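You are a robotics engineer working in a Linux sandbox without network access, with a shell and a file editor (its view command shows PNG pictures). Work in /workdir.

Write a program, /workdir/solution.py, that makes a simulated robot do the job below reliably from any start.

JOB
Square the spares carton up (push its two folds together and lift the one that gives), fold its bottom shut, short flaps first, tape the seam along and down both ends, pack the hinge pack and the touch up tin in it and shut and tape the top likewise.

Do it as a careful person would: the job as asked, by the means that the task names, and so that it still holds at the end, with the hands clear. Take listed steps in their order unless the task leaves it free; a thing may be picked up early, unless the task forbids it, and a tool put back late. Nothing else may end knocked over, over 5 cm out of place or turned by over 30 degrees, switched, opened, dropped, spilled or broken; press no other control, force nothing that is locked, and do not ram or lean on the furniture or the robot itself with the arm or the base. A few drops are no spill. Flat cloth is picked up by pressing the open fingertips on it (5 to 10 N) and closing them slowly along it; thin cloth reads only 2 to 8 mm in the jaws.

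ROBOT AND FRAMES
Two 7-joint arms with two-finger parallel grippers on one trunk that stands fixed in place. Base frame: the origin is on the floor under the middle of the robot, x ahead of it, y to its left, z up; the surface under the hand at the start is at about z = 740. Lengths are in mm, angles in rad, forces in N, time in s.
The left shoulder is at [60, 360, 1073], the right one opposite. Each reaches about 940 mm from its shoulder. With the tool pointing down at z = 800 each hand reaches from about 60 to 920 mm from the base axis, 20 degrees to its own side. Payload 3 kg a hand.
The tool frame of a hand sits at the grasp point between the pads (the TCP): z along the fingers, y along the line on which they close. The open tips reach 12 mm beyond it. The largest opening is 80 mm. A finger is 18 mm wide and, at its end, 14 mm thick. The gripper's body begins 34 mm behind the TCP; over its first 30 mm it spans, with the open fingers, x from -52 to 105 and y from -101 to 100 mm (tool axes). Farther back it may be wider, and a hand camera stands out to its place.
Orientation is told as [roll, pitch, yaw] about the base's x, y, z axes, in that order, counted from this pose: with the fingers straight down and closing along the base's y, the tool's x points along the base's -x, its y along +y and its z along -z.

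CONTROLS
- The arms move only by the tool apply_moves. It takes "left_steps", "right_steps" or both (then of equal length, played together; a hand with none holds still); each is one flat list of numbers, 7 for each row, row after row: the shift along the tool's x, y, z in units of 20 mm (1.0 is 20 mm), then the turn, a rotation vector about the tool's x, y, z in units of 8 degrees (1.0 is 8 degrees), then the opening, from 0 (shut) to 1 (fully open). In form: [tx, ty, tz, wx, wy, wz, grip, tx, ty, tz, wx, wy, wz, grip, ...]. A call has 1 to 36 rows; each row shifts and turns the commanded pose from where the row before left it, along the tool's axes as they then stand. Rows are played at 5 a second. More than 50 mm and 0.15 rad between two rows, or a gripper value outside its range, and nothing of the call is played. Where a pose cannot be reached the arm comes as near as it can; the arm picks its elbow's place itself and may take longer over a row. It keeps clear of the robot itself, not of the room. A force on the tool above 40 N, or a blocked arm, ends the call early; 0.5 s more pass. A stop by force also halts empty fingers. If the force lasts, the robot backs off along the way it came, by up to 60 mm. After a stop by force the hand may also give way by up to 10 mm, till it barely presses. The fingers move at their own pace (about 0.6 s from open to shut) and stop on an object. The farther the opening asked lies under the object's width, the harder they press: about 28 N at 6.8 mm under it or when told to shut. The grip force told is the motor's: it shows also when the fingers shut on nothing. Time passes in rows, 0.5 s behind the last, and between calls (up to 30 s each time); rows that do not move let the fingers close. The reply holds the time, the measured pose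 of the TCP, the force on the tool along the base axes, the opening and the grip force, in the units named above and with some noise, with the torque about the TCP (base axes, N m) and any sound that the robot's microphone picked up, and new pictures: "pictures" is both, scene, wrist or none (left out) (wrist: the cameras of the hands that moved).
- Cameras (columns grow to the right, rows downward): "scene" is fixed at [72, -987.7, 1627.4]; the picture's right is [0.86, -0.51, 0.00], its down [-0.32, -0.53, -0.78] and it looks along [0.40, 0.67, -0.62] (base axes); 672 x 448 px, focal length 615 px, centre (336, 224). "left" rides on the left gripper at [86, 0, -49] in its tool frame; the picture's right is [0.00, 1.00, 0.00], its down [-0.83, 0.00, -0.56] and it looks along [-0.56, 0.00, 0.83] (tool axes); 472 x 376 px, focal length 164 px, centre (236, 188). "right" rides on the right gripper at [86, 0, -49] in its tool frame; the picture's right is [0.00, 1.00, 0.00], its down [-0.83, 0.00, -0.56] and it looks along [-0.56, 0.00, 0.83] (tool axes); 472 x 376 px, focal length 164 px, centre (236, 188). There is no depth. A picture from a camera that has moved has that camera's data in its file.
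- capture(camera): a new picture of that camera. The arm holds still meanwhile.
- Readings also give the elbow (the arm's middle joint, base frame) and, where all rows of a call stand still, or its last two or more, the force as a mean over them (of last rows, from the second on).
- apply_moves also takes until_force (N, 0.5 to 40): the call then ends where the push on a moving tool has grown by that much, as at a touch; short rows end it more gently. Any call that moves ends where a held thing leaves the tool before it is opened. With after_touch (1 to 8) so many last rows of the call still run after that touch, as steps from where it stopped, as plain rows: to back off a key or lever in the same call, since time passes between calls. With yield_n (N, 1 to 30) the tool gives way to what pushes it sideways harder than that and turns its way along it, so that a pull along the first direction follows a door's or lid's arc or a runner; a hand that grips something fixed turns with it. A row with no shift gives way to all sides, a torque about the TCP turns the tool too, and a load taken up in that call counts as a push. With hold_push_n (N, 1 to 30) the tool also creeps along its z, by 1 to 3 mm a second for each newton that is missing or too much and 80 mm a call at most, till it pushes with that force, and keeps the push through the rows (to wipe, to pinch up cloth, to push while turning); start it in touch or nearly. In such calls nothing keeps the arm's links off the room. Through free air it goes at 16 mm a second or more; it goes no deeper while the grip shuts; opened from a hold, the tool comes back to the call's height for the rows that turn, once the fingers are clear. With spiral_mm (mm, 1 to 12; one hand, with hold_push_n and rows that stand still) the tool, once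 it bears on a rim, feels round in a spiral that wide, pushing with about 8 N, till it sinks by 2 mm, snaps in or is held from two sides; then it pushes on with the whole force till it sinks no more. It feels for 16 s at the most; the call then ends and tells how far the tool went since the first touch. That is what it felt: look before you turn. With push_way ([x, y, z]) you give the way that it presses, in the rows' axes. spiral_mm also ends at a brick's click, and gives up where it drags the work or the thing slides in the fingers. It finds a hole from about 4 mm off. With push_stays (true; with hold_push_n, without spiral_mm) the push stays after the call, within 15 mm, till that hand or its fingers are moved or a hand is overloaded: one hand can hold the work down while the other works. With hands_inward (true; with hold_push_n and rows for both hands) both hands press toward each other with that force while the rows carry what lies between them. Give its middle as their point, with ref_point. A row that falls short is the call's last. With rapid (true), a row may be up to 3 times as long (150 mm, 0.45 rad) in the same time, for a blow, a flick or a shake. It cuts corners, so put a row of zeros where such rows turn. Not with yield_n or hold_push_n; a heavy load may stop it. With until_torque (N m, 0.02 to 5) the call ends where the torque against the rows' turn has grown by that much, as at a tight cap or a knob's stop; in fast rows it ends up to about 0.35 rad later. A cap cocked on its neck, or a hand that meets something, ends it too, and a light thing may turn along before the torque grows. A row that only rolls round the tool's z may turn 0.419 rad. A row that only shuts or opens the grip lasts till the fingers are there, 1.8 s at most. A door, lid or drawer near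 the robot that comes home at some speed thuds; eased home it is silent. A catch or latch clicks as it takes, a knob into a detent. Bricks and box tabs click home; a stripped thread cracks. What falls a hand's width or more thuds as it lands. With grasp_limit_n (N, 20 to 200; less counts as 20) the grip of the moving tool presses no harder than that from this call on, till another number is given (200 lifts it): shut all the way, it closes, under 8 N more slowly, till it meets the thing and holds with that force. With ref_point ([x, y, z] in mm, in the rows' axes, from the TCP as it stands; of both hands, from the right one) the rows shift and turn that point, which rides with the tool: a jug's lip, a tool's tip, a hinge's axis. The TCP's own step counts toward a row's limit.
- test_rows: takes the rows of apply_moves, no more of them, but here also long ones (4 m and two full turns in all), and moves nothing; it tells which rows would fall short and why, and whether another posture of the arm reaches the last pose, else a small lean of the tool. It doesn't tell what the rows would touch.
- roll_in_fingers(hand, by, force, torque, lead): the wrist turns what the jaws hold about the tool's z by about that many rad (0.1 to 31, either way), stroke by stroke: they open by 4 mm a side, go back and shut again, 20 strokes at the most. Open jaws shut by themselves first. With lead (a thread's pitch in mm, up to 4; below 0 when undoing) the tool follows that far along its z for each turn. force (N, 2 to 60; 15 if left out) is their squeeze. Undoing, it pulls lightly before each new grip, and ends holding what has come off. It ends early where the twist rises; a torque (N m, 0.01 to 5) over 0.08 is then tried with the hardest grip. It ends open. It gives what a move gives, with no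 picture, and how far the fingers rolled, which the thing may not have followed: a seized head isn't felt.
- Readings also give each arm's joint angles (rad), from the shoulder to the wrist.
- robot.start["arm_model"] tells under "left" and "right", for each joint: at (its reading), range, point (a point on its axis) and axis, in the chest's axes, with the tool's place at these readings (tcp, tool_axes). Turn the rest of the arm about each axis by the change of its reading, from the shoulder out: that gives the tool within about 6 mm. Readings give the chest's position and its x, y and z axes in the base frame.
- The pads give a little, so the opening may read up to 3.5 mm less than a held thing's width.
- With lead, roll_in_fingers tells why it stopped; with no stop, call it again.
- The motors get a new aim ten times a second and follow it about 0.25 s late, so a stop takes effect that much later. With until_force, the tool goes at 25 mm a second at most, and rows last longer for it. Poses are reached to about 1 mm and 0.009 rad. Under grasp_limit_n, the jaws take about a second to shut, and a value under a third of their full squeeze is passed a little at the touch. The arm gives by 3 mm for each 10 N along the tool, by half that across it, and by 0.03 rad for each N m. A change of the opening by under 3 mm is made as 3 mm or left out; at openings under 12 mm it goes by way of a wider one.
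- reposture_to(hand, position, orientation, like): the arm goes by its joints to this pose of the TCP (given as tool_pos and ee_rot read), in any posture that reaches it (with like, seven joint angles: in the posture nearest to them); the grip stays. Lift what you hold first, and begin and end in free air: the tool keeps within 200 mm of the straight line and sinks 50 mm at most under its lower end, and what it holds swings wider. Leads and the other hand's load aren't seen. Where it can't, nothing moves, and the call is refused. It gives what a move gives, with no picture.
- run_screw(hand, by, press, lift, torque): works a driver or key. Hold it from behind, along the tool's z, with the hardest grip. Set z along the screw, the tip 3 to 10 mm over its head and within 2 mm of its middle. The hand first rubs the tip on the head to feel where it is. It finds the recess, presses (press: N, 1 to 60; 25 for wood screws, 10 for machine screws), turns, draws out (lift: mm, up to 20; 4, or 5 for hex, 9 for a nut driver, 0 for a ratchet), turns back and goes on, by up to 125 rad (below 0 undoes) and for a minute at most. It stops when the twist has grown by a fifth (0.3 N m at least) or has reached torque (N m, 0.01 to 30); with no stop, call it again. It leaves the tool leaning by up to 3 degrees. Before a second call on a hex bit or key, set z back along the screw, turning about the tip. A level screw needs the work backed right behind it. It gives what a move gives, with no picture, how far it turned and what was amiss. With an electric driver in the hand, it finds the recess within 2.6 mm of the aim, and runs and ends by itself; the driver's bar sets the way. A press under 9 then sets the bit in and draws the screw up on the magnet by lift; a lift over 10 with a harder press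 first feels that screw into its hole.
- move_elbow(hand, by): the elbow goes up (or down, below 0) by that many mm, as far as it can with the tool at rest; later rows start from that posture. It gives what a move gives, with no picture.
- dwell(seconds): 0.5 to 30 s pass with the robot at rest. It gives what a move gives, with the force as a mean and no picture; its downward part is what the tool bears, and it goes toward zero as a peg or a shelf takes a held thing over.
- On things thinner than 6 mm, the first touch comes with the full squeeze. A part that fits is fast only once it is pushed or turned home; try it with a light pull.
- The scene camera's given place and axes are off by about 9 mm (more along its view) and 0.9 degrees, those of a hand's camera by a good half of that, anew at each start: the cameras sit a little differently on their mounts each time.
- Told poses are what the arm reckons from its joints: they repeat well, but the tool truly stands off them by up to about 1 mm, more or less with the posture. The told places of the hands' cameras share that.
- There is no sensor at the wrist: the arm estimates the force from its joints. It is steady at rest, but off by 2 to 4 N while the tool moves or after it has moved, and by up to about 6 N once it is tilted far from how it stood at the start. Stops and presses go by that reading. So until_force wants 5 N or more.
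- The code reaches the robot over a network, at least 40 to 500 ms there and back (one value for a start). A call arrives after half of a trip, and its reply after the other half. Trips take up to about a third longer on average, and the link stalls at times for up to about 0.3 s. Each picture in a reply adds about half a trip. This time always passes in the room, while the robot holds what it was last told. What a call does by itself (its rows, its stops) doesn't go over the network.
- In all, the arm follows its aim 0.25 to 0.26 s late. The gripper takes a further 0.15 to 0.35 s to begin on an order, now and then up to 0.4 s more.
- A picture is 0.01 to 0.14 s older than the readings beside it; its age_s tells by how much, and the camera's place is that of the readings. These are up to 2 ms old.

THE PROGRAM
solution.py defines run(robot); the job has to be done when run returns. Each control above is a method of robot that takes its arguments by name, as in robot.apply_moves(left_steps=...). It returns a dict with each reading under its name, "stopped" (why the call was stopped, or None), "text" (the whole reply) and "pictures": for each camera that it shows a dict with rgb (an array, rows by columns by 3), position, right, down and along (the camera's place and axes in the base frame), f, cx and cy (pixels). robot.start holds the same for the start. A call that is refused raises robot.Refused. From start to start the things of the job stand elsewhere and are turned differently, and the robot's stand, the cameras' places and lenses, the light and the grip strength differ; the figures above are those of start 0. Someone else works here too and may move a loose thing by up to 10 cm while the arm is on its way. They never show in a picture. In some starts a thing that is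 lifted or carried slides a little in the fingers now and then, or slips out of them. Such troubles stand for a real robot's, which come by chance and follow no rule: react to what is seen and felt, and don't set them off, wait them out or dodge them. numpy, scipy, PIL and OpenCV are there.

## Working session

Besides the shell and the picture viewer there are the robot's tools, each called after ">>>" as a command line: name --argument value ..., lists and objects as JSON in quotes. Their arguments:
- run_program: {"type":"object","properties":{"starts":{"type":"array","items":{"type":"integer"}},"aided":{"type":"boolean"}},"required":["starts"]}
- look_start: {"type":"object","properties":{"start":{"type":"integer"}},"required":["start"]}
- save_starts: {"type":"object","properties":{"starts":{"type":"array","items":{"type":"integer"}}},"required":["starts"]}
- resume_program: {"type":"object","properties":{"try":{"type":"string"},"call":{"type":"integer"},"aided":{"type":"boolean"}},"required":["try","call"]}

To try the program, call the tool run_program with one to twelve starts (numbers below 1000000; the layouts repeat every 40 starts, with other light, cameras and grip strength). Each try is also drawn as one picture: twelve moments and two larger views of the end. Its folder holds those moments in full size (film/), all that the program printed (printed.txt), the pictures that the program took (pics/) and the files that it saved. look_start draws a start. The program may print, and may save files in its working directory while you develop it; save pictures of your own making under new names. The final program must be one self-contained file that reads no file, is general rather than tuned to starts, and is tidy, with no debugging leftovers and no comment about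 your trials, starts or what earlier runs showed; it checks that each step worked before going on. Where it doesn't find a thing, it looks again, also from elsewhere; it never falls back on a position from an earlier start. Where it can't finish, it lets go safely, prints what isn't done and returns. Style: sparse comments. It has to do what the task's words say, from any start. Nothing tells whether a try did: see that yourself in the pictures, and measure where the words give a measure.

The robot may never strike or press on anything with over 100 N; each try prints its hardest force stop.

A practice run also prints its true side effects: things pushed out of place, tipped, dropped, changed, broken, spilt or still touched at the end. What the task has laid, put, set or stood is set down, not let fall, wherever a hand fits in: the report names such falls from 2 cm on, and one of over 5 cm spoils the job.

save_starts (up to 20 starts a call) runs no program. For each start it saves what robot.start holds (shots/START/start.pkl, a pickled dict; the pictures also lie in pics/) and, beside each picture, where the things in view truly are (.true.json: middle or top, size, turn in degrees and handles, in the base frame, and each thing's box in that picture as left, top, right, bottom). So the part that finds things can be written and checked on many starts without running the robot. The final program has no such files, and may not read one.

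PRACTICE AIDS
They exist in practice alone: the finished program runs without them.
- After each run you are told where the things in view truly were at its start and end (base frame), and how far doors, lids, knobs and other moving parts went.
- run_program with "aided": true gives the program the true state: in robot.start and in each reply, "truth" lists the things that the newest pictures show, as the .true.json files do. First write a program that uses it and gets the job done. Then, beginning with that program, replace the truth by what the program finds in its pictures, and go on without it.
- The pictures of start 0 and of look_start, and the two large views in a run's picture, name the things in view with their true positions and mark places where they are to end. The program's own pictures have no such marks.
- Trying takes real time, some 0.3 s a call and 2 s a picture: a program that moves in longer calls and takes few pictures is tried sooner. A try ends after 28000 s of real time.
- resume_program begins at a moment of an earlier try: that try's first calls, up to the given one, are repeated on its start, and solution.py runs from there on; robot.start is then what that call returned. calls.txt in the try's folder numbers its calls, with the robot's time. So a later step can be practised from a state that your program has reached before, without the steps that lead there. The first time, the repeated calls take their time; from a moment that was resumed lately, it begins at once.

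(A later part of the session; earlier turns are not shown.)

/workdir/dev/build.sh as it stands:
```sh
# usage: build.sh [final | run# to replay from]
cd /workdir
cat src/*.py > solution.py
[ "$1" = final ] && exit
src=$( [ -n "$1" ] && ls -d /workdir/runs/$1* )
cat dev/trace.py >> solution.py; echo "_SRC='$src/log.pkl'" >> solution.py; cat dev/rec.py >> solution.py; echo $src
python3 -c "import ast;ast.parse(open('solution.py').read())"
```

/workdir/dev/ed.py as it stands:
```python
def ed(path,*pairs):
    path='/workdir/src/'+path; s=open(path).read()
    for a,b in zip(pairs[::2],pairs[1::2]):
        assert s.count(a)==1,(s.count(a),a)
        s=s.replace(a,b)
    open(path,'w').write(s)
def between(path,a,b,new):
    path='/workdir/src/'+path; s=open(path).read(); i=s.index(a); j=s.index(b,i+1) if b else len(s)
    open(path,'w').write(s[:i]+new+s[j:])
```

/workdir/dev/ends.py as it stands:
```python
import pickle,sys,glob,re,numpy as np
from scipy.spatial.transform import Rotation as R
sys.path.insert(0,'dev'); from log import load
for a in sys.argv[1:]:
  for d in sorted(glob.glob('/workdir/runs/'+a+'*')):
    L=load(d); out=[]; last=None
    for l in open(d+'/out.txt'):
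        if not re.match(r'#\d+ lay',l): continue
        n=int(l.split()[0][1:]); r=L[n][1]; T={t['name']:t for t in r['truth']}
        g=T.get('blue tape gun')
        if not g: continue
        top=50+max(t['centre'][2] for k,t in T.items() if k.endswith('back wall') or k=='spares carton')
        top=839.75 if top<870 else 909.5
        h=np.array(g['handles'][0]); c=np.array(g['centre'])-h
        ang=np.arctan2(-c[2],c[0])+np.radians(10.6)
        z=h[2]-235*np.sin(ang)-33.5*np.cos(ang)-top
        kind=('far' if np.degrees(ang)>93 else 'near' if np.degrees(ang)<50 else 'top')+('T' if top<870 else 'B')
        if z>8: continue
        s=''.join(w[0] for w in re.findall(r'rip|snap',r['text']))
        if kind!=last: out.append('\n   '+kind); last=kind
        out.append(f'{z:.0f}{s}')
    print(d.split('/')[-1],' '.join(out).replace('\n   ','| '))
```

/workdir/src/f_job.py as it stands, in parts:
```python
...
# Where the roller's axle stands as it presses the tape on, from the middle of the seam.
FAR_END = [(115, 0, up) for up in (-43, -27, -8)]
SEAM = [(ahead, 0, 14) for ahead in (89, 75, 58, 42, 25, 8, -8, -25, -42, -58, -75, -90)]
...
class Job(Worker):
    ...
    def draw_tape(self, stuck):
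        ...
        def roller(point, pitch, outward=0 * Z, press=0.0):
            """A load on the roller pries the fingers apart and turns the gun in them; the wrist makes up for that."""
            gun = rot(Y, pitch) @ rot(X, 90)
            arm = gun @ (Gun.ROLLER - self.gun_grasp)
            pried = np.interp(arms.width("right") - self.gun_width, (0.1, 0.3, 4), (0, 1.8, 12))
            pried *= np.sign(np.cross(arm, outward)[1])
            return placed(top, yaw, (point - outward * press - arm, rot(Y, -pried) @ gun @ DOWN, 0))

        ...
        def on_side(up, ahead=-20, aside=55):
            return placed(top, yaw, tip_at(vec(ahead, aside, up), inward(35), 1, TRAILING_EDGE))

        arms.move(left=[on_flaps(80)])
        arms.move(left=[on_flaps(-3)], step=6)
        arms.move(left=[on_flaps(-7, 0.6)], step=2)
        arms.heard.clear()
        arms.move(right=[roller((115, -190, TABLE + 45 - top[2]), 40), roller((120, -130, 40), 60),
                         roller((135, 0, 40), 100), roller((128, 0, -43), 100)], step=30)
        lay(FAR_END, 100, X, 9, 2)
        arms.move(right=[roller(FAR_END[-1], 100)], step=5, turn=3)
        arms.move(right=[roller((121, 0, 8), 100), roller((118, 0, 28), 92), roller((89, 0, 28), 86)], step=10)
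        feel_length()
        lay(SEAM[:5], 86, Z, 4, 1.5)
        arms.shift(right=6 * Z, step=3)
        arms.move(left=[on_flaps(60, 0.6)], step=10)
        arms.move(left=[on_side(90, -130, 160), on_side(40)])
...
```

```bash
cd /workdir && python3 - <<'E'
exec(open('dev/ed.py').read())
ed('f_job.py','for up in (-43, -27, -8)]','for up in (-45, -27, -8)]','roller((128, 0, -43), 100)','roller((128, 0, -45), 100)')
E
cat src/b_shapes.py src/c_eyes.py
```

```text
# ---------------------------------------------------------------- the things

class Thing:
    """Convex parts with a colour each, and the figures that place them on the table."""

    def __init__(self, name, parts=(), period=360, **rests):
        self.name, self.own_parts, self.period = name, parts, period
        self.rests = rests or {"base": np.eye(3)}
        self.rest = next(iter(self.rests))
        self.x = self.y = self.z = self.yaw = 0.0

    def at(self, x=0.0, y=0.0, z=0.0):
        return vec(self.x, self.y, TABLE + self.z) + rot(Z, self.yaw) @ vec(x, y, z)

    def parts(self):
        return self.own_parts

    def shape(self):
        parts = [(colour, corners @ self.rests[self.rest].T) for colour, corners in self.parts()]
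        lowest = min(corners[:, 2].min() for _, corners in parts)
        return [(colour, corners - lowest * Z) for colour, corners in parts]

    def size(self):
        return np.ptp(np.concatenate([corners for _, corners in self.shape()]), axis=0)

    def solids(self):
        turn, origin = rot(Z, self.yaw), self.at()
        return [(colour, corners @ turn.T + origin) for colour, corners in self.shape()]


class Carton(Thing):
    """Own axes: x along the long walls, y across them, z toward the bottom flaps."""

    LENGTH, WIDTH, CARD, FLAP = 200.0, 140.0, 3.5, 70.0
    SHORT_HINGE, LONG_HINGE = 44.0, 48.0
    FLAT, SQUARED = 18, 55

    def __init__(self):
        super().__init__("spares carton", period=180, side=rot(X, 90), top=np.eye(3), end=rot(Y, 90), bottom=rot(Y, 180))
        self.corner = 2.0
        self.bottom_short = self.bottom_long = self.top_short = self.top_long = 0.0
        self.long_skew = 0.0
        self.creased = self.taped = ()

    def parts(self):
        along = vec(self.LENGTH / 2, 0, 0)
        across = self.WIDTH / 2 * vec(cos(self.corner), sin(self.corner), 0)
        panels = []
        for middle, half, skew in ((-across, along, 1), (along, across, 0), (across, -along, -1), (-along, -across, 0)):
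            size = np.linalg.norm(half)
            axes = np.array([half / size, np.cross(half / size, Z), Z])
            hinge = self.LONG_HINGE if skew else self.SHORT_HINGE
            folds = (self.bottom_long, self.top_long) if skew else (self.bottom_short, self.top_short)
            panels.append(middle + block((-size, size), (0, self.CARD), (-hinge, hinge)) @ axes)
            flap = block((3 - size, size - 3), (-self.CARD / 2, self.CARD / 2), (0, self.FLAP))
            for end, fold in zip((1, -1), folds):
                fold += skew * self.long_skew * (end * self.rests[self.rest][2, 2] > 0.5)
                folded = flap @ rot(X, fold).T + vec(0, self.CARD / 2, hinge)
                panels.append(middle + folded * vec(1, 1, end) @ axes)
        return [("card", panel) for panel in panels]

    def middle(self):
        return self.at(z=-min((corners @ self.rests[self.rest][2]).min() for _, corners in self.parts()))

    def holds(self, thing):
        along, across, _ = rot(Z, -self.yaw) @ (thing.at() - self.at())
        return self.rest == "bottom" and abs(along) < self.LENGTH / 2 and abs(across) < self.WIDTH / 2


def hinge_pack():
    return Thing("hinge pack", [("pack", block((-24.7, 24.7), (-44.5, 44.5), (-19.25, 19.25)))], period=180,
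                 base=np.eye(3), side=rot(Y, 90))


def touch_up_tin():
    return Thing("touch up tin", [("tin", drum(0, 0, 28, (-28, 28)))], period=180, base=np.eye(3), side=rot(Y, 90))


class Gun(Thing):
    """Own axes: x along the handle toward the nose, z from the side plate along the roll's axle."""

    ROLL, ROLLER = vec(130.4, 26.6, 29), vec(235, -33.5, 29)
    LEANS = {"base": (0, 0), "rim": (-20, -90), "poised": (25, -90), "face": (-4, -180), "belly": (-7, 90)}
    TIPPED = {"rim": (-12, -48), "poised": (-12, -48), "face": (25, -92), "belly": (5, 48)}

    def __init__(self):
        super().__init__("tape gun", **{rest: self.attitude(0, *lean) for rest, lean in self.LEANS.items()})

    @staticmethod
    def attitude(yaw, pitch, roll):
        return rot(Z, yaw) @ rot(Y, pitch) @ rot(X, roll)

    def heading(self):
        """The yaw, within the range that the right wrist can turn through."""
        return wrap(self.yaw - 45) + 45

    def parts(self):
        nose = np.r_[drum(*self.ROLLER[:2], 12, (0, 58)), block((168, 174), (60, 66), (0, 54)), block((50, 130), (-24, -16), [0])]
        hub = "blue", drum(*self.ROLL[:2], 38, (53.5, 54.5))
        plate = None, np.r_[block((53, 175), (-18, 40), [0]), drum(*self.ROLLER[:2], 12, [0])]
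        handle = block((-59, 71), (-10.8, 10.8), (15, 43))
        uppermost = [hub] if self.rest == "base" else [plate, (None, handle)]
        return [("blue", handle), *uppermost, ("orange", drum(*self.ROLL[:2], 54, (4.5, 53.5))), (None, nose)]

# ---------------------------------------------------------------- seeing

FAINT, FOUND, SURE = 0.35, 0.5, 0.75


def sample(image, points):
    flat = points.reshape(-1, 2).astype(np.float32)
    rows = -(-len(flat) // 1024)
    grid = np.resize(flat, (rows, 1024, 2))
    values = cv2.remap(image, grid, None, cv2.INTER_LINEAR)
    return values.reshape(rows * 1024, -1)[:len(flat)].reshape(points.shape[:-1] + image.shape[2:])


def chroma(rgb):
    logs = np.log(cv2.GaussianBlur(rgb, (0, 0), 0.8) + 6)
    return logs[..., 0] - logs[..., 1], logs[..., 1] - logs[..., 2]


def fill(image, points, value):
    hull = cv2.convexHull(np.round(np.clip(points, -4000, 4000) * 16).astype(np.int32))
    cv2.fillConvexPoly(image, hull, value, shift=4)


class Camera:
    """What is learnt about one hand's camera: how it sits, and the table's tint in it."""

    SPREAD = {"dx": 3.0, "dy": 3.0, "dz": 5.0, "rx": 0.35, "ry": 0.35, "rz": 0.35}

    def __init__(self):
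        self.dx = self.dy = self.dz = self.rx = self.ry = self.rz = 0.0
        self.tint = None


class View:
    def __init__(self, camera, picture, hand_solids):
        self.camera, self.rgb = camera, picture["rgb"].astype(np.float32)
        self.place = vec(*picture["position"])
        self.axes = np.array([picture["right"], picture["down"], picture["along"]])
        self.focus, self.centre = picture["f"], vec(picture["cx"], picture["cy"]) - 0.5
        self.clear = np.zeros(self.rgb.shape[:2], np.float32)
        self.clear[2:-2, 2:-2] = 1
        for corners in hand_solids:
            fill(self.clear, self.project(corners), 0)

    def project(self, points):
        c = self.camera
        rx, ry, rz = np.radians([c.rx, c.ry, c.rz])
        local = ((points - self.place) @ self.axes.T - (c.dx, c.dy, c.dz)) @ [[1, -rz, ry], [rz, 1, -rx], [-ry, rx, 1]]
        return self.centre + self.focus * local[..., :2] / np.maximum(local[..., 2:], 1)

    def colours(self):
        a, b = (channel - tint for channel, tint in zip(chroma(self.rgb), self.camera.tint))
        yellowish = ramp(b - a, 0.0, 0.12) * ramp(b, 0.15, 0.28)
        a = np.where(self.rgb[..., 0] > 245, np.maximum(a, 0.35 * ramp(b, 0, 0.08)), a)
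        warm = ramp(a, 0.12, 0.26)
        yellow = warm * yellowish
        purple = warm * ramp(b, -0.12, -0.24)
        table = ramp(np.hypot(a, 0.6 * b), 0.13, 0.06)
        card = warm * ramp(b, 0.0, 0.08) * ramp(b - a, 0.2, 0.08)
        blue = ramp(b, -0.14, -0.28) * ramp(a, 0.25, 0.1)
        glare = warm * ramp(self.rgb[..., 0], 190, 230)
        colours = {"table": table, "card": card, "blue": blue, "pack": np.maximum(yellow, purple),
                   "orange": np.maximum(ramp(a, 0.2, 0.4) * ramp(b, 0.12, 0.28), glare),
                   "tin": (1 - table) * ramp(a, 0.34, 0.26) * ramp(b, 0.1, 0.02) * ramp(b, -0.35, -0.25)}
        return {name: share.astype(np.float32) for name, share in colours.items()}

    def outline(self, solids):
        """Points on the outline: (corner, next corner, fraction, outward normal, part) of each."""
        pixels = [self.project(corners) for _, corners in solids]
        starts = np.cumsum([0] + [len(p) for p in pixels])
        rings = [start + cv2.convexHull(p.astype(np.float32), returnPoints=False)[:, 0]
                 for start, p in zip(starts, pixels)]
        pixels = np.concatenate(pixels)
        first, second = np.concatenate(rings), np.concatenate([np.roll(ring, -1) for ring in rings])
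        part = np.repeat(np.arange(len(rings)), [len(ring) for ring in rings])
        run = pixels[second] - pixels[first]
        length = np.linalg.norm(run, axis=1) + 1e-9
        normal = np.c_[run[:, 1], -run[:, 0]] / length[:, None]
        way = np.r_[0, np.cumsum(np.minimum(length, 400))]
        edge, fraction = np.divmod(np.interp(np.arange(1, way[-1], 3), way, np.arange(len(way))), 1)
        edge = edge.astype(int)
        outside = pixels[first[edge]] + fraction[:, None] * run[edge] + 0.3 * normal[edge]
        keep = np.ones(len(edge), bool)
        colour = np.array([str(name) for name, _ in solids])
        hides = (colour[part[edge], None] == colour) | (colour == "None")
        for probe in (outside, outside + 2.5 * normal[edge]):
            beyond = probe @ normal.T - (normal * pixels[first]).sum(1)
            within = np.maximum.reduceat(beyond, np.searchsorted(part, np.arange(len(rings))), axis=1) < 0
            keep &= ~(within & hides).any(1)
        keep &= (colour[part[edge]] != "None") & (sample(self.clear, outside) > 0.99)
        edge = edge[keep]
        return first[edge], second[edge], fraction[keep, None], normal[edge], colour[part[edge]]

    def edges(self, points, normal, colour, reach):
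        """How far along each normal the colour ends, and how plainly."""
        steps = np.arange(-reach - 3, reach + 4)
        lines = points[:, None] + steps[:, None] * normal[:, None]
        share = np.zeros(lines.shape[:2])
        for name in set(colour):
            share[colour == name] = sample(self.colours[name], lines[colour == name])
        share = share - 0.5 * sample(self.colours["table"], lines)
        windows = np.lib.stride_tricks.sliding_window_view
        drop = windows(share, 7, axis=1) @ vec(1, 1, 1, 0, -1, -1, -1) / 4.5
        drop *= windows(sample(self.clear, lines), 7, axis=1).min(2)
        best = np.argmax(drop * (1 - 0.3 * np.abs(steps[3:-3]) / reach), axis=1)
        offset, plain = steps[3:-3][best], ramp(drop[np.arange(len(best)), best], 0.25, 0.6)
        fine = np.linspace(-2.5, 2.5, 11)
        rgb = sample(self.rgb, points[:, None] + (offset[:, None] + fine)[..., None] * normal[:, None])
        span = rgb[:, 0] - rgb[:, -1]
        inner = np.einsum("nkc,nc->nk", rgb - rgb[:, -1:], span) / ((span ** 2).sum(1)[:, None] + 1)
        return offset - 2.75 + 0.5 * np.clip(inner, 0, 1).sum(1), plain


def fit(things, figures, views, reaches=(14, 8, 4, 2, 2)):
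    """Adjusts figures, as (owner, name, spread), till the outlines of things lie on those seen.

    Returns, for each thing, the share of its outline that was found in place.
    """
    def corners():
        return [np.concatenate([c for _, c in thing.solids()]) for thing in things]

    def misfit(points):
        return np.concatenate([((view.project(points[k][i]) * (1 - s) + view.project(points[k][j]) * s - found)
                                * normal).sum(1) for k, view, i, j, s, normal, found in matches])

    def assign(values):
        for (owner, name, _), value in zip(figures, values):
            setattr(owner, name, float(value))

    prior = values = vec(*[getattr(owner, name) for owner, name, _ in figures])
    stiffness = np.diag([1 / spread ** 2 for _, _, spread in figures])
    for reach in reaches:
        matches, plain, labels, points = [], [], [], corners()
        for k, thing in enumerate(things):
            solids = thing.solids()
            for view in views:
                i, j, s, normal, colour = view.outline(solids)
                if len(i):
                    pixels = view.project(points[k][i]) * (1 - s) + view.project(points[k][j]) * s
                    offset, plainness = view.edges(pixels, normal, colour, reach)
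                    matches.append((k, view, i, j, s, normal, pixels + offset[:, None] * normal))
                    plain.extend(plainness)
                    labels.extend(colour)
        if not matches:
            return [0.0] * len(things)
        error, slopes = misfit(points), []
        for step, (owner, _, _) in zip(0.1 * np.eye(len(values)), figures):
            assign(values + step)
            slopes.append((misfit(corners() if owner in things else points) - error) / 0.1)
        slopes, plain, labels = map(np.array, (slopes, plain, labels))
        change, rest = np.zeros(len(values)), error
        for scale in (reach, reach / 2, reach / 3, reach / 3):
            weighted = slopes * plain / (1 + (rest / scale) ** 2) ** 2
            change = -np.linalg.solve(weighted @ slopes.T + stiffness, weighted @ error + stiffness @ (values - prior))
            rest = error + change @ slopes
        values = values + change
        assign(values)
    good = (np.abs(rest) < 1.5) & (plain > 0.3)
    return [min(good[labels == colour].sum() / (5 + (labels == colour).sum()) for colour, _ in thing.shape() if colour)
            for thing in things]


class Plan:
    """Maps of the table as seen from above; rows run along x, columns along y."""

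    CELL = 5.0
    POINTS = np.dstack(np.meshgrid(np.arange(350, 1080, CELL), np.arange(-850, 700, CELL), [TABLE], indexing="ij"))

    def __init__(self, views):
        self.views = views

    def share(self, colour, height):
        total, count = 0.0, 0.1
        for view in self.views:
            pixels = view.project(self.POINTS + height * Z)
            total, count = total + sample(view.colours[colour] * view.clear, pixels), count + sample(view.clear, pixels)
        return total / count

    @classmethod
    def cells(cls, points):
        return (points - cls.POINTS[0, 0])[..., 1::-1] / cls.CELL

    @classmethod
    def covered(cls, solids, margin=0.0):
        image = np.zeros(cls.POINTS.shape[:2], np.uint8)
        for corners in solids:
            fill(image, cls.cells(corners), 1)
        return cls.room(image == 0) <= margin

    @classmethod
    def room(cls, free):
        """Distance to the nearest place that is not free; below zero inside of such places."""
        inside, outside = (cv2.distanceTransform(m.astype(np.uint8), cv2.DIST_L2, 5) for m in (free, ~free))
        return np.clip(inside - outside, -200, 200) * cls.CELL

    @classmethod
    def stamp(cls, solids, yaw=0.0):
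        image = np.zeros((101, 101), np.uint8)
        for corners in solids:
            fill(image, (corners @ rot(Z, yaw).T)[:, 1::-1] / cls.CELL + 50, 1)
        return image

    @classmethod
    def distance(cls, place):
        return np.linalg.norm((cls.POINTS - place)[..., :2], axis=2)

    def likely_places(self, thing, count=4):
        parts = [part for part in thing.shape() if part[0]]
        if len({colour for colour, _ in parts}) == 1:
            parts = [(parts[0][0], np.concatenate([corners for _, corners in parts]))]
        yaws = np.arange(0, thing.period, 7.5)
        scores = np.zeros((len(yaws),) + self.POINTS.shape[:2])
        for colour, corners in parts:
            height = 0.9 * corners[:, 2].max()
            own = self.share(colour, height)
            around = self.share("table", height) - own
            for score, yaw in zip(scores, yaws):
                foot = self.stamp([corners], yaw)
                rim = cv2.dilate(foot, np.ones((9, 9))) - foot
                score += cv2.filter2D(own, -1, foot / foot.sum()) + cv2.filter2D(around, -1, rim / rim.sum()) / 2
        scores[:, np.min([self.distance(view.place) for view in self.views], axis=0) > 350] = -1
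        for turned in itertools.islice(itertools.cycle((25, 360)), 2 * count):
            turn, row, column = np.unravel_index(np.argmax(scores), scores.shape)
            place = self.POINTS[row, column]
            yield {"x": place[0], "y": place[1], "yaw": thing.yaw + wrap(yaws[turn] - thing.yaw, thing.period)}
            alike = np.abs(wrap(yaws - yaws[turn], thing.period)) < turned
            scores[alike[:, None, None] & (self.distance(place) < 40)] = -1


def pose_figures(thing, **others):
    return [(thing, name, spread) for name, spread in {"x": 50, "y": 50, "yaw": 20, **others}.items()]


def locate(thing, views, guesses=(), **others):
    """Fits the thing as it is expected, else as in the guesses, else wherever it might be. Returns how well it fits."""
    before, results = dict(vars(thing)), []

    def elsewhere():
        for guess in ({}, *guesses):
            vars(thing).update({**before, **guess})
            yield from [{**guess, **place} for place in Plan(views).likely_places(thing)]

    for trials in ([{}], guesses, elsewhere()):
        for trial in trials:
            vars(thing).update({**before, **trial})
            results.append((fit([thing], pose_figures(thing, **others), views)[0], dict(vars(thing))))
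        quality, found = max(results, key=lambda result: result[0])
        if quality >= SURE:
            break
    vars(thing).update(found if quality >= FOUND else before)
    return quality


def learn_tint(camera, views):
    spots = block(np.arange(480, 900, 8), np.arange(-500, 500, 8), [TABLE])
    tints = []
    for view in views:
        pixels = view.project(spots)
        tints.append(sample(np.dstack(chroma(view.rgb)), pixels)[sample(view.clear, pixels) > 0.99])
    tints = np.concatenate(tints)
    camera.tint = np.median(tints[tints[:, 0] < np.median(tints[:, 0])], axis=0)
    for _ in range(3):
        camera.tint = np.median(tints[np.linalg.norm(tints - camera.tint, axis=1) < 0.08], axis=0)


def slots_show(carton, views):
    """How dark the flat carton is where the slots between its upper flaps should be."""
    spots = np.array([[carton.at(-30 + aside, end * out, 11) for aside in (-14, -2, 0, 2, 14)]
                      for end in (1, -1) for out in range(56, 110, 6)])
    total = 0.0
    for view in views:
        pixels = view.project(spots)
        light = sample(view.rgb, pixels).sum(2) + 1
        dip = 1 - light[:, 1:4].min(1) / light[:, [0, 4]].min(1)
        total += dip @ (sample(view.clear * view.colours["card"], pixels)[:, [0, 4]].min(1))
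    return total
```

```bash
cd /workdir && grep -n "FAR_END = \|roller((128\|-37" src/f_job.py && N=2 python3 dev/mock.py | cut -c1-200 | head -4; sh dev/build.sh final; cp solution.py keep/v064.py; python3 -m pyflakes solution.py 2>&1 | head; wc -l solution.py; awk 'length>132' solution.py | wc -l
```

```text
8:FAR_END = [(115, 0, up) for up in (-45, -27, -8)]
457:                         roller((135, 0, 40), 100), roller((128, 0, -45), 100)], step=30)
472:            arms.move(right=[roller((-115, 0, -37), pitch, -X, 2)], step=6)
475:        arms.move(right=[roller((-145, 0, -37), 47)], step=15)
049_start15 279 {'views': 711, 'pick': 711, 'set_aside': 706, 'turn_seam_ahead': 712} The carton is packed, and shut and taped at both ends.
317 Stopped, as stopped in row 2 (left hand): the force on the tool passed
387 The carton is packed, and shut and taped at both ends.
python3.13: No module named pyflakes
1388 solution.py
1
```

>>> run_program --starts '[118,119,120,101,104,110,115,130,137,139,135,103]'

```text
start 118: the program ran to its end; ended at 790 s after 295 calls; force stops 0; side effects: none; picture: runs/064_start118/film.png
truly, at the start (base frame, mm): spares carton middle [714.0, -89.0, 742.0], turned -69.0 degrees; hinge pack middle [592.0, 109.0, 760.0], turned 12.0 degrees; spares carton inside top [674.0, -104.0, 813.0], turned -69.0 degrees; touch up tin middle [807.0, 111.0, 769.0], turned -133.0 degrees; spares carton back bottom flap middle [684.0, -249.0, 751.0], turned to 0.0 degrees (shut 90.0, open 0.0); spares carton front bottom flap middle [635.0, -118.0, 742.0], turned to 0.0 degrees (shut 90.0, open 0.0); spares carton left bottom flap middle [628.0, -89.0, 748.0], turned to 0.0 degrees (shut 90.0, open 0.0); spares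 carton back wall middle [763.0, -220.0, 751.0], turned to 178.0 degrees (shut 90.0, open 0.0); blue tape gun middle [647.0, -467.0, 769.0], turned 23.0 degrees; spares carton left wall middle [703.0, -61.0, 748.0], turned to 2.0 degrees (shut 90.0, open 0.0); thumb screw middle [535.0, 460.0, 758.0], turned -90.0 degrees; spares carton back top flap middle [841.0, -190.0, 751.0], turned to 0.0 degrees (shut 90.0, open 0.0); fault current switch middle [635.0, 490.0, 778.0], turned -90.0 degrees; spares carton left top flap middle [778.0, -33.0, 748.0], turned to 0.0 degrees (shut 90.0, open 0.0); spares carton front top flap middle [792.0, -59.0, 742.0], turned to 0.0 degrees (shut 90.0, open 0.0); circuit breaker middle [635.0, 425.0, 778.0], turned -90.0 degrees
truly, at the end (base frame, mm): spares carton middle [595.0, 44.0, 790.0], turned 0.0 degrees; spares carton back top flap middle [595.0, -64.0, 838.0], turned to 90.3 degrees (shut 90.0, open 0.0); spares carton front top flap middle [595.0, 8.0, 838.0], turned to 90.3 degrees (shut 90.0, open 0.0); spares carton left top flap middle [529.0, -28.0, 834.0], turned to 89.9 degrees (shut 90.0, open 0.0); spares carton right top flap middle [661.0, -28.0, 834.0], turned to 89.9 degrees (shut 90.0, open 0.0); spares carton back wall middle [596.0, -100.0, 790.0], turned to 90.2 degrees (shut 90.0, open 0.0); spares carton left wall middle [493.0, -28.0, 790.0], turned to 89.8 degrees (shut 90.0, open 0.0); circuit breaker middle [635.0, 375.0, 778.0], turned -90.0 degrees; blue tape gun middle [647.0, -468.0, 769.0], turned 23.0 degrees; circuit breaker middle [635.0, 425.0, 778.0], turned -90.0 degrees; circuit breaker middle [765.0, 390.0, 778.0], turned -90.0 degrees; thumb screw middle [535.0, 460.0, 758.0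], turned -90.0 degrees
truly, parts that move: spares carton back bottom flap turns from 90 (shut) to 0 (open) degrees: 0 at the start, 0 to 90.3 on the way, 90 at the end; spares carton front bottom flap turns from 90 (shut) to 0 (open) degrees: 0 at the start, 0 to 90.3 on the way, 90 at the end; spares carton left bottom flap turns from 90 (shut) to 0 (open) degrees: 0 at the start, 0 to 93.5 on the way, 89.7 at the end; spares carton back wall turns from 90 (shut) to 0 (open) degrees: 178 at the start, 74.9 to 178 on the way, 90.2 at the end; spares carton left wall turns from 90 (shut) to 0 (open) degrees: 2 at the start, 2 to 105.1 on the way, 89.8 at the end; spares carton back top flap turns from 90 (shut) to 0 (open) degrees: 0 at the start, -66.2 to 90.3 on the way, 90.3 at the end; spares carton left top flap turns from 90 (shut) to 0 (open) degrees: 0 at the start, -0.9 to 93.4 on the way, 89.9 at the end; spares carton front top flap turns from 90 (shut) to 0 (open) degrees: 0 at the start, -67.7 to 90.3 on the way, 90.3 at the end
The carton is packed, and shut and taped at both ends.

start 119: the program ran to its end; ended at 806 s after 305 calls; force stops 0; side effects: none; picture: runs/064_start119/film.png
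truly, at the start (base frame, mm): spares carton middle [704.0, -148.0, 742.0], turned -101.0 degrees; hinge pack middle [735.0, 200.0, 760.0], turned -98.0 degrees; spares carton inside top [663.0, -140.0, 813.0], turned -101.0 degrees; touch up tin middle [783.0, 62.0, 769.0], turned -7.0 degrees; circuit breaker middle [635.0, 375.0, 778.0], turned -90.0 degrees; spares carton back bottom flap middle [595.0, -269.0, 751.0], turned to 0.0 degrees (shut 90.0, open 0.0); circuit breaker middle [635.0, 425.0, 778.0], turned -90.0 degrees; thumb screw middle [535.0, 460.0, 758.0], turned -90.0 degrees; spares carton front bottom flap middle [622.0, -132.0, 742.0], turned to 0.0 degrees (shut 90.0, open 0.0); spares carton back wall middle [677.0, -285.0, 751.0], turned to 178.0 degrees (shut 90.0, open 0.0); circuit breaker middle [765.0, 390.0, 778.0], turned -90.0 degrees; spares carton left bottom flap middle [632.0, -103.0, 748.0], turned to 0.0 degrees (shut 90.0, open 0.0); fault current switch middle [635.0, 490.0, 778.0], turned -90.0 degrees; circuit breaker middle [765.0, 440.0, 778.0], turned -90.0 degrees; spares carton left wall middle [710.0, -118.0, 748.0], turned to 2.0 degrees (shut 90.0, open 0.0); circuit breaker middle [765.0, 490.0, 778.0], turned -90.0 degrees
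truly, at the end (base frame, mm): spares carton middle [596.0, 47.0, 790.0], turned 0.0 degrees; spares carton back top flap middle [595.0, -61.0, 838.0], turned to 90.3 degrees (shut 90.0, open 0.0); spares carton front top flap middle [595.0, 12.0, 838.0], turned to 90.3 degrees (shut 90.0, open 0.0); spares carton right top flap middle [661.0, -25.0, 834.0], turned to 90.0 degrees (shut 90.0, open 0.0); spares carton left top flap middle [529.0, -24.0, 834.0], turned to 90.0 degrees (shut 90.0, open 0.0); spares carton back wall middle [595.0, -96.0, 790.0], turned to 90.3 degrees (shut 90.0, open 0.0); spares carton left wall middle [493.0, -24.0, 790.0], turned to 89.7 degrees (shut 90.0, open 0.0); circuit breaker middle [635.0, 375.0, 778.0], turned -90.0 degrees; circuit breaker middle [635.0, 425.0, 778.0], turned -90.0 degrees; circuit breaker middle [765.0, 390.0, 778.0], turned -90.0 degrees; thumb screw middle [535.0, 460.0, 758.0], turned -90.0 degrees; spares carton leaflet middle [994.0, -63.0, 873.0], turned -97.0 degrees
truly, parts that move: spares carton back bottom flap turns from 90 (shut) to 0 (open) degrees: 0 at the start, 0 to 90.4 on the way, 90 at the end; spares carton front bottom flap turns from 90 (shut) to 0 (open) degrees: 0 at the start, 0 to 90.4 on the way, 90 at the end; spares carton back wall turns from 90 (shut) to 0 (open) degrees: 178 at the start, 77.1 to 178 on the way, 90.3 at the end; spares carton left bottom flap turns from 90 (shut) to 0 (open) degrees: 0 at the start, 0 to 94 on the way, 89.7 at the end; spares carton left wall turns from 90 (shut) to 0 (open) degrees: 2 at the start, 2 to 102.9 on the way, 89.7 at the end; spares carton back top flap turns from 90 (shut) to 0 (open) degrees: 0 at the start, -66.3 to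 90.3 on the way, 90.3 at the end; spares carton left top flap turns from 90 (shut) to 0 (open) degrees: 0 at the start, -0.5 to 93.6 on the way, 90 at the end; spares carton front top flap turns from 90 (shut) to 0 (open) degrees: 0 at the start, -66.8 to 90.3 on the way, 90.3 at the end
The carton is packed, and shut and taped at both ends.

start 120: the program ran to its end; ended at 850 s after 315 calls; force stops 0; side effects: none; picture: runs/064_start120/film.png
truly, at the start (base frame, mm): spares carton middle [704.0, -206.0, 742.0], turned -100.0 degrees; hinge pack middle [542.0, 132.0, 760.0], turned 125.0 degrees; spares carton inside top [663.0, -199.0, 813.0], turned -100.0 degrees; touch up tin middle [648.0, 19.0, 769.0], turned -95.0 degrees; spares carton back bottom flap middle [597.0, -329.0, 751.0], turned to 0.0 degrees (shut 90.0, open 0.0); spares carton right bottom flap middle [596.0, -360.0, 744.0], turned to -0.0 degrees (shut 90.0, open 0.0); circuit breaker middle [635.0, 325.0, 778.0], turned -90.0 degrees; spares carton back wall middle [680.0, -344.0, 751.0], turned to 178.0 degrees (shut 90.0, open 0.0); spares carton right wall middle [675.0, -374.0, 744.0], turned to 2.0 degrees (shut 90.0, open 0.0); circuit breaker middle [635.0, 375.0, 778.0], turned -90.0 degrees; circuit breaker middle [765.0, 340.0, 778.0], turned -90.0 degrees; spares carton front bottom flap middle [622.0, -192.0, 742.0], turned to 0.0 degrees (shut 90.0, open 0.0); thumb screw middle [535.0, 410.0, 758.0], turned -90.0 degrees; spares carton left bottom flap middle [631.0, -163.0, 748.0], turned to 0.0 degrees (shut 90.0, open 0.0); fault current switch middle [635.0, 440.0, 778.0], turned -90.0 degrees; spares carton back top flap middle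 [762.0, -359.0, 751.0], turned to 0.0 degrees (shut 90.0, open 0.0)
truly, at the end (base frame, mm): spares carton middle [595.0, 48.0, 790.0], turned -1.0 degrees; spares carton front top flap middle [594.0, 13.0, 838.0], turned to 90.1 degrees (shut 90.0, open 0.0); spares carton back top flap middle [594.0, -60.0, 838.0], turned to 90.1 degrees (shut 90.0, open 0.0); spares carton left top flap middle [528.0, -23.0, 834.0], turned to 89.8 degrees (shut 90.0, open 0.0); spares carton right top flap middle [660.0, -24.0, 834.0], turned to 89.8 degrees (shut 90.0, open 0.0); spares carton back wall middle [594.0, -95.0, 790.0], turned to 90.3 degrees (shut 90.0, open 0.0); spares carton left wall middle [492.0, -23.0, 790.0], turned to 89.7 degrees (shut 90.0, open 0.0); circuit breaker middle [635.0, 325.0, 778.0], turned -90.0 degrees; circuit breaker middle [635.0, 375.0, 778.0], turned -90.0 degrees; circuit breaker middle [765.0, 340.0, 778.0], turned -90.0 degrees; thumb screw middle [535.0, 410.0, 758.0], turned -90.0 degrees; circuit breaker middle [765.0, 390.0, 778.0], turned -90.0 degrees; fault current switch middle [635.0, 440.0, 778.0], turned -90.0 degrees; spares carton leaflet middle [989.0, -221.0, 873.0], turned -95.0 degrees
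truly, parts that move: spares carton back bottom flap turns from 90 (shut) to 0 (open) degrees: 0 at the start, 0 to 90.3 on the way, 90 at the end; spares carton right bottom flap turns from 90 (shut) to 0 (open) degrees: -0 at the start, -0 to 93.4 on the way, 89.7 at the end; spares carton back wall turns from 90 (shut) to 0 (open) degrees: 178 at the start, 76.3 to 178 on the way, 90.3 at the end; spares carton right wall turns from 90 (shut) to 0 (open) degrees: 2 at the start, 2 to 103.7 on the way, 89.7 at the end; spares carton front bottom flap turns from 90 (shut) to 0 (open) degrees: 0 at the start, 0 to 90.3 on the way, 90 at the end; spares carton left bottom flap turns from 90 (shut) to 0 (open) degrees: 0 at the start, 0 to 93.7 on the way, 89.7 at the end; spares carton back top flap turns from 90 (shut) to 0 (open) degrees: 0 at the start, -66.6 to 90.1 on the way, 90.1 at the end; spares carton left wall turns from 90 (shut) to 0 (open) degrees: 2 at the start, 2 to 103.7 on the way, 89.7 at the end
Could not take gun: the hand is empty.
Could not take gun: the hand is empty.
The carton is packed, and shut and taped at both ends.

start 101: the program ran to its end; ended at 555 s after 174 calls; force stops 5, the hardest at 49 N; side effects: none; picture: runs/064_start101/film.png
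truly, at the start (base frame, mm): hinge pack middle [548.0, 226.0, 760.0], turned -129.0 degrees; spares carton inside top [706.0, 148.0, 813.0], turned -100.0 degrees; touch up tin middle [560.0, 57.0, 769.0], turned 64.0 degrees; circuit breaker middle [635.0, 475.0, 778.0], turned -90.0 degrees; thumb screw middle [535.0, 560.0, 758.0], turned -90.0 degrees; circuit breaker middle [635.0, 525.0, 778.0], turned -90.0 degrees; spares carton right bottom flap middle [639.0, -12.0, 744.0], turned to -0.0 degrees (shut 90.0, open 0.0); spares carton back bottom flap middle [640.0, 18.0, 751.0], turned to 0.0 degrees (shut 90.0, open 0.0); fault current switch middle [635.0, 590.0, 778.0], turned -90.0 degrees; spares carton right wall middle [717.0, -27.0, 744.0], turned to 2.0 degrees (shut 90.0, open 0.0); spares carton left bottom flap middle [674.0, 185.0, 748.0], turned to 0.0 degrees (shut 90.0, open 0.0); spares carton back wall middle [723.0, 3.0, 751.0], turned to 178.0 degrees (shut 90.0, open 0.0); blue tape gun middle [641.0, -294.0, 769.0], turned 10.0 degrees; circuit breaker middle [765.0, 490.0, 778.0], turned -90.0 degrees; spares carton front bottom flap middle [665.0, 156.0, 742.0], turned to 0.0 degrees (shut 90.0, open 0.0); circuit breaker middle [765.0, 540.0, 778.0], turned -90.0 degrees
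truly, at the end (base frame, mm): spares carton middle [570.0, 110.0, 859.0], turned -173.0 degrees; hinge pack middle [770.0, 375.0, 760.0], turned -135.0 degrees; touch up tin middle [536.0, 374.0, 769.0], turned 45.0 degrees; spares carton front bottom flap middle [574.0, 82.0, 929.0], turned to 51.3 degrees (shut 90.0, open 0.0); spares carton back bottom flap middle [579.0, -6.0, 929.0], turned to 52.5 degrees (shut 90.0, open 0.0); spares carton left bottom flap middle [642.0, 48.0, 904.0], turned to 88.5 degrees (shut 90.0, open 0.0); spares carton right bottom flap middle [511.0, 28.0, 904.0], turned to 88.6 degrees (shut 90.0, open 0.0); spares carton back wall middle [582.0, -34.0, 859.0], turned to 92.4 degrees (shut 90.0, open 0.0); spares carton right wall middle [475.0, 25.0, 859.0], turned to 87.6 degrees (shut 90.0, open 0.0); spares carton front top flap middle [570.0, 109.0, 775.0], turned to 0.3 degrees (shut 90.0, open 0.0); spares carton back top flap middle [582.0, -33.0, 775.0], turned to 1.0 degrees (shut 90.0, open 0.0); spares carton right top flap middle [475.0, 25.0, 779.0], turned to -0.0 degrees (shut 90.0, open 0.0); blue tape gun middle [764.0, -144.0, 789.0], turned -35.0 degrees; circuit breaker middle [635.0, 475.0, 778.0], turned -90.0 degrees
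truly, parts that move: spares carton right bottom flap turns from 90 (shut) to 0 (open) degrees: -0 at the start, -0 to 93.5 on the way, 88.6 at the end; spares carton back bottom flap turns from 90 (shut) to 0 (open) degrees: 0 at the start, 0 to 90.3 on the way, 52.5 at the end; spares carton right wall turns from 90 (shut) to 0 (open) degrees: 2 at the start, 2 to 100.7 on the way, 87.6 at the end; spares carton left bottom flap turns from 90 (shut) to 0 (open) degrees: 0 at the start, 0 to 93.8 on the way, 88.5 at the end; spares carton back wall turns from 90 (shut) to 0 (open) degrees: 178 at the start, 79.3 to 178 on the way, 92.4 at the end; spares carton front bottom flap turns from 90 (shut) to 0 (open) degrees: 0 at the start, 0 to 90.3 on the way, 51.3 at the end; spares carton left wall turns from 90 (shut) to 0 (open) degrees: 2 at the start, 2 to 100.7 on the way, 87.6 at the end; spares carton right top flap turns from 90 (shut) to 0 (open) degrees: -0 at the start, -0 to -0 on the way, -0 at the end
The tape was not run to its end: it does not take.
Could not take gun: the hand is empty.
Could not turn gun over: stopped in row 22 (right hand): the force on the tool passed its limit at 40 N (the readings are from after the stop); the commanded pose is now the measured one.
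Could not turn gun over: stopped in row 22 (right hand): the force on the tool passed its limit at 48 N (the readings are from after the stop); the commanded pose is now the measured one.
Could not turn gun over: stopped in row 22 (right hand): the force on the tool passed its limit at 49 N (the readings are from after the stop); the commanded pose is now the measured one.
Could not turn gun over: stopped in row 22 (right hand): the force on the tool passed its limit at 48 N (the readings are from after the stop); the commanded pose is now the measured one.
Could not turn gun over: stopped in row 22 (right hand): the force on the tool passed its limit at 48 N (the readings are from after the stop); the commanded pose is now the measured one.
Stopped, as the step 'turn gun over' does not work. Still to do: shut and tape the bottom, pack the hinge pack, pack the touch up tin, shut and tape the top, put the tape gun back.

start 104: the program ran to its end; ended at 706 s after 295 calls; force stops 0; side effects: none; picture: runs/064_start104/film.png
truly, at the start (base frame, mm): spares carton middle [704.0, -98.0, 742.0], turned -108.0 degrees; hinge pack middle [588.0, 167.0, 760.0], turned -112.0 degrees; spares carton inside top [664.0, -85.0, 813.0], turned -108.0 degrees; touch up tin middle [776.0, 142.0, 769.0], turned 51.0 degrees; spares carton right bottom flap middle [576.0, -236.0, 744.0], turned to -0.0 degrees (shut 90.0, open 0.0); spares carton back bottom flap middle [582.0, -206.0, 751.0], turned to 0.0 degrees (shut 90.0, open 0.0); circuit breaker middle [635.0, 375.0, 778.0], turned -90.0 degrees; spares carton right wall middle [652.0, -260.0, 744.0], turned to 2.0 degrees (shut 90.0, open 0.0); spares carton back wall middle [662.0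, -231.0, 751.0], turned to 178.0 degrees (shut 90.0, open 0.0); circuit breaker middle [635.0, 425.0, 778.0], turned -90.0 degrees; thumb screw middle [535.0, 460.0, 758.0], turned -90.0 degrees; spares carton front bottom flap middle [624.0, -72.0, 742.0], turned to 0.0 degrees (shut 90.0, open 0.0); spares carton right top flap middle [729.0, -284.0, 744.0], turned to -0.0 degrees (shut 90.0, open 0.0); fault current switch middle [635.0, 490.0, 778.0], turned -90.0 degrees; spares carton left bottom flap middle [637.0, -45.0, 748.0], turned to 0.0 degrees (shut 90.0, open 0.0); spares carton back top flap middle [742.0, -257.0, 751.0], turned to 0.0 degrees (shut 90.0, open 0.0)
truly, at the end (base frame, mm): spares carton middle [595.0, 44.0, 790.0], turned 0.0 degrees; spares carton back top flap middle [596.0, -64.0, 838.0], turned to 90.3 degrees (shut 90.0, open 0.0); spares carton front top flap middle [595.0, 9.0, 838.0], turned to 90.3 degrees (shut 90.0, open 0.0); spares carton left top flap middle [529.0, -28.0, 834.0], turned to 90.0 degrees (shut 90.0, open 0.0); spares carton right top flap middle [662.0, -27.0, 834.0], turned to 90.0 degrees (shut 90.0, open 0.0); spares carton back wall middle [596.0, -99.0, 790.0], turned to 90.2 degrees (shut 90.0, open 0.0); spares carton left wall middle [494.0, -28.0, 790.0], turned to 89.8 degrees (shut 90.0, open 0.0); circuit breaker middle [635.0, 375.0, 778.0], turned -90.0 degrees; circuit breaker middle [635.0, 425.0, 778.0], turned -90.0 degrees; circuit breaker middle [765.0, 390.0, 778.0], turned -90.0 degrees; blue tape gun middle [660.0, -492.0, 769.0], turned 10.0 degrees; spares carton leaflet middle [989.0, -190.0, 873.0], turned -90.0 degrees; thumb screw middle [535.0, 460.0, 758.0], turned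 -90.0 degrees
truly, parts that move: spares carton right bottom flap turns from 90 (shut) to 0 (open) degrees: -0 at the start, -0 to 93.8 on the way, 89.7 at the end; spares carton back bottom flap turns from 90 (shut) to 0 (open) degrees: 0 at the start, -0.1 to 90.3 on the way, 90 at the end; spares carton right wall turns from 90 (shut) to 0 (open) degrees: 2 at the start, 2 to 101.4 on the way, 89.8 at the end; spares carton back wall turns from 90 (shut) to 0 (open) degrees: 178 at the start, 78.6 to 178 on the way, 90.2 at the end; spares carton front bottom flap turns from 90 (shut) to 0 (open) degrees: 0 at the start, 0 to 90.3 on the way, 90 at the end; spares carton right top flap turns from 90 (shut) to 0 (open) degrees: -0 at the start, -0 to 93.5 on the way, 90 at the end; spares carton left bottom flap turns from 90 (shut) to 0 (open) degrees: 0 at the start, 0 to 93.8 on the way, 89.7 at the end; spares carton back top flap turns from 90 (shut) to 0 (open) degrees: 0 at the start, -67.3 to 90.3 on the way, 90.3 at the end
The carton is packed, and shut and taped at both ends.

start 110: the program ran to its end; ended at 913 s after 359 calls; force stops 1, the hardest at 48 N; side effects: none; picture: runs/064_start110/film.png
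truly, at the start (base frame, mm): spares carton middle [579.0, -120.0, 742.0], turned -72.0 degrees; hinge pack middle [742.0, 22.0, 760.0], turned 31.0 degrees; spares carton inside top [539.0, -134.0, 813.0], turned -72.0 degrees; touch up tin middle [856.0, 69.0, 769.0], turned -145.0 degrees; circuit breaker middle [635.0, 325.0, 778.0], turned -90.0 degrees; circuit breaker middle [765.0, 340.0, 778.0], turned -90.0 degrees; circuit breaker middle [635.0, 375.0, 778.0], turned -90.0 degrees; spares carton back bottom flap middle [543.0, -279.0, 751.0], turned to 0.0 degrees (shut 90.0, open 0.0); spares carton left top flap middle [645.0, -67.0, 748.0], turned to 0.0 degrees (shut 90.0, open 0.0); spares carton back wall middle [623.0, -253.0, 751.0], turned to 178.0 degrees (shut 90.0, open 0.0); circuit breaker middle [765.0, 390.0, 778.0], turned -90.0 degrees; spares carton front top flap middle [659.0, -94.0, 742.0], turned to 0.0 degrees (shut 90.0, open 0.0); spares carton left wall middle [569.0, -92.0, 748.0], turned to 2.0 degrees (shut 90.0, open 0.0); spares carton back top flap middle [702.0, -227.0, 751.0], turned to 0.0 degrees (shut 90.0, open 0.0); fault current switch middle [635.0, 440.0, 778.0], turned -90.0 degrees; thumb screw middle [535.0, 410.0, 758.0], turned -90.0 degrees
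truly, at the end (base frame, mm): spares carton middle [593.0, 40.0, 790.0], turned 0.0 degrees; spares carton back top flap middle [592.0, -68.0, 838.0], turned to 90.3 degrees (shut 90.0, open 0.0); spares carton front top flap middle [592.0, 4.0, 838.0], turned to 90.3 degrees (shut 90.0, open 0.0); spares carton left top flap middle [526.0, -32.0, 834.0], turned to 90.0 degrees (shut 90.0, open 0.0); spares carton right top flap middle [659.0, -32.0, 834.0], turned to 90.0 degrees (shut 90.0, open 0.0); spares carton back wall middle [592.0, -104.0, 790.0], turned to 90.2 degrees (shut 90.0, open 0.0); spares carton left wall middle [491.0, -32.0, 790.0], turned to 89.8 degrees (shut 90.0, open 0.0); circuit breaker middle [635.0, 325.0, 778.0], turned -90.0 degrees; circuit breaker middle [635.0, 375.0, 778.0], turned -90.0 degrees; circuit breaker middle [765.0, 340.0, 778.0], turned -90.0 degrees; spares carton leaflet middle [935.0, -205.0, 873.0], turned -90.0 degrees; thumb screw middle [535.0, 410.0, 758.0], turned -90.0 degrees; circuit breaker middle [765.0, 390.0, 778.0], turned -90.0 degrees; fault current switch middle [635.0, 440.0, 778.0], turned -90.0 degrees
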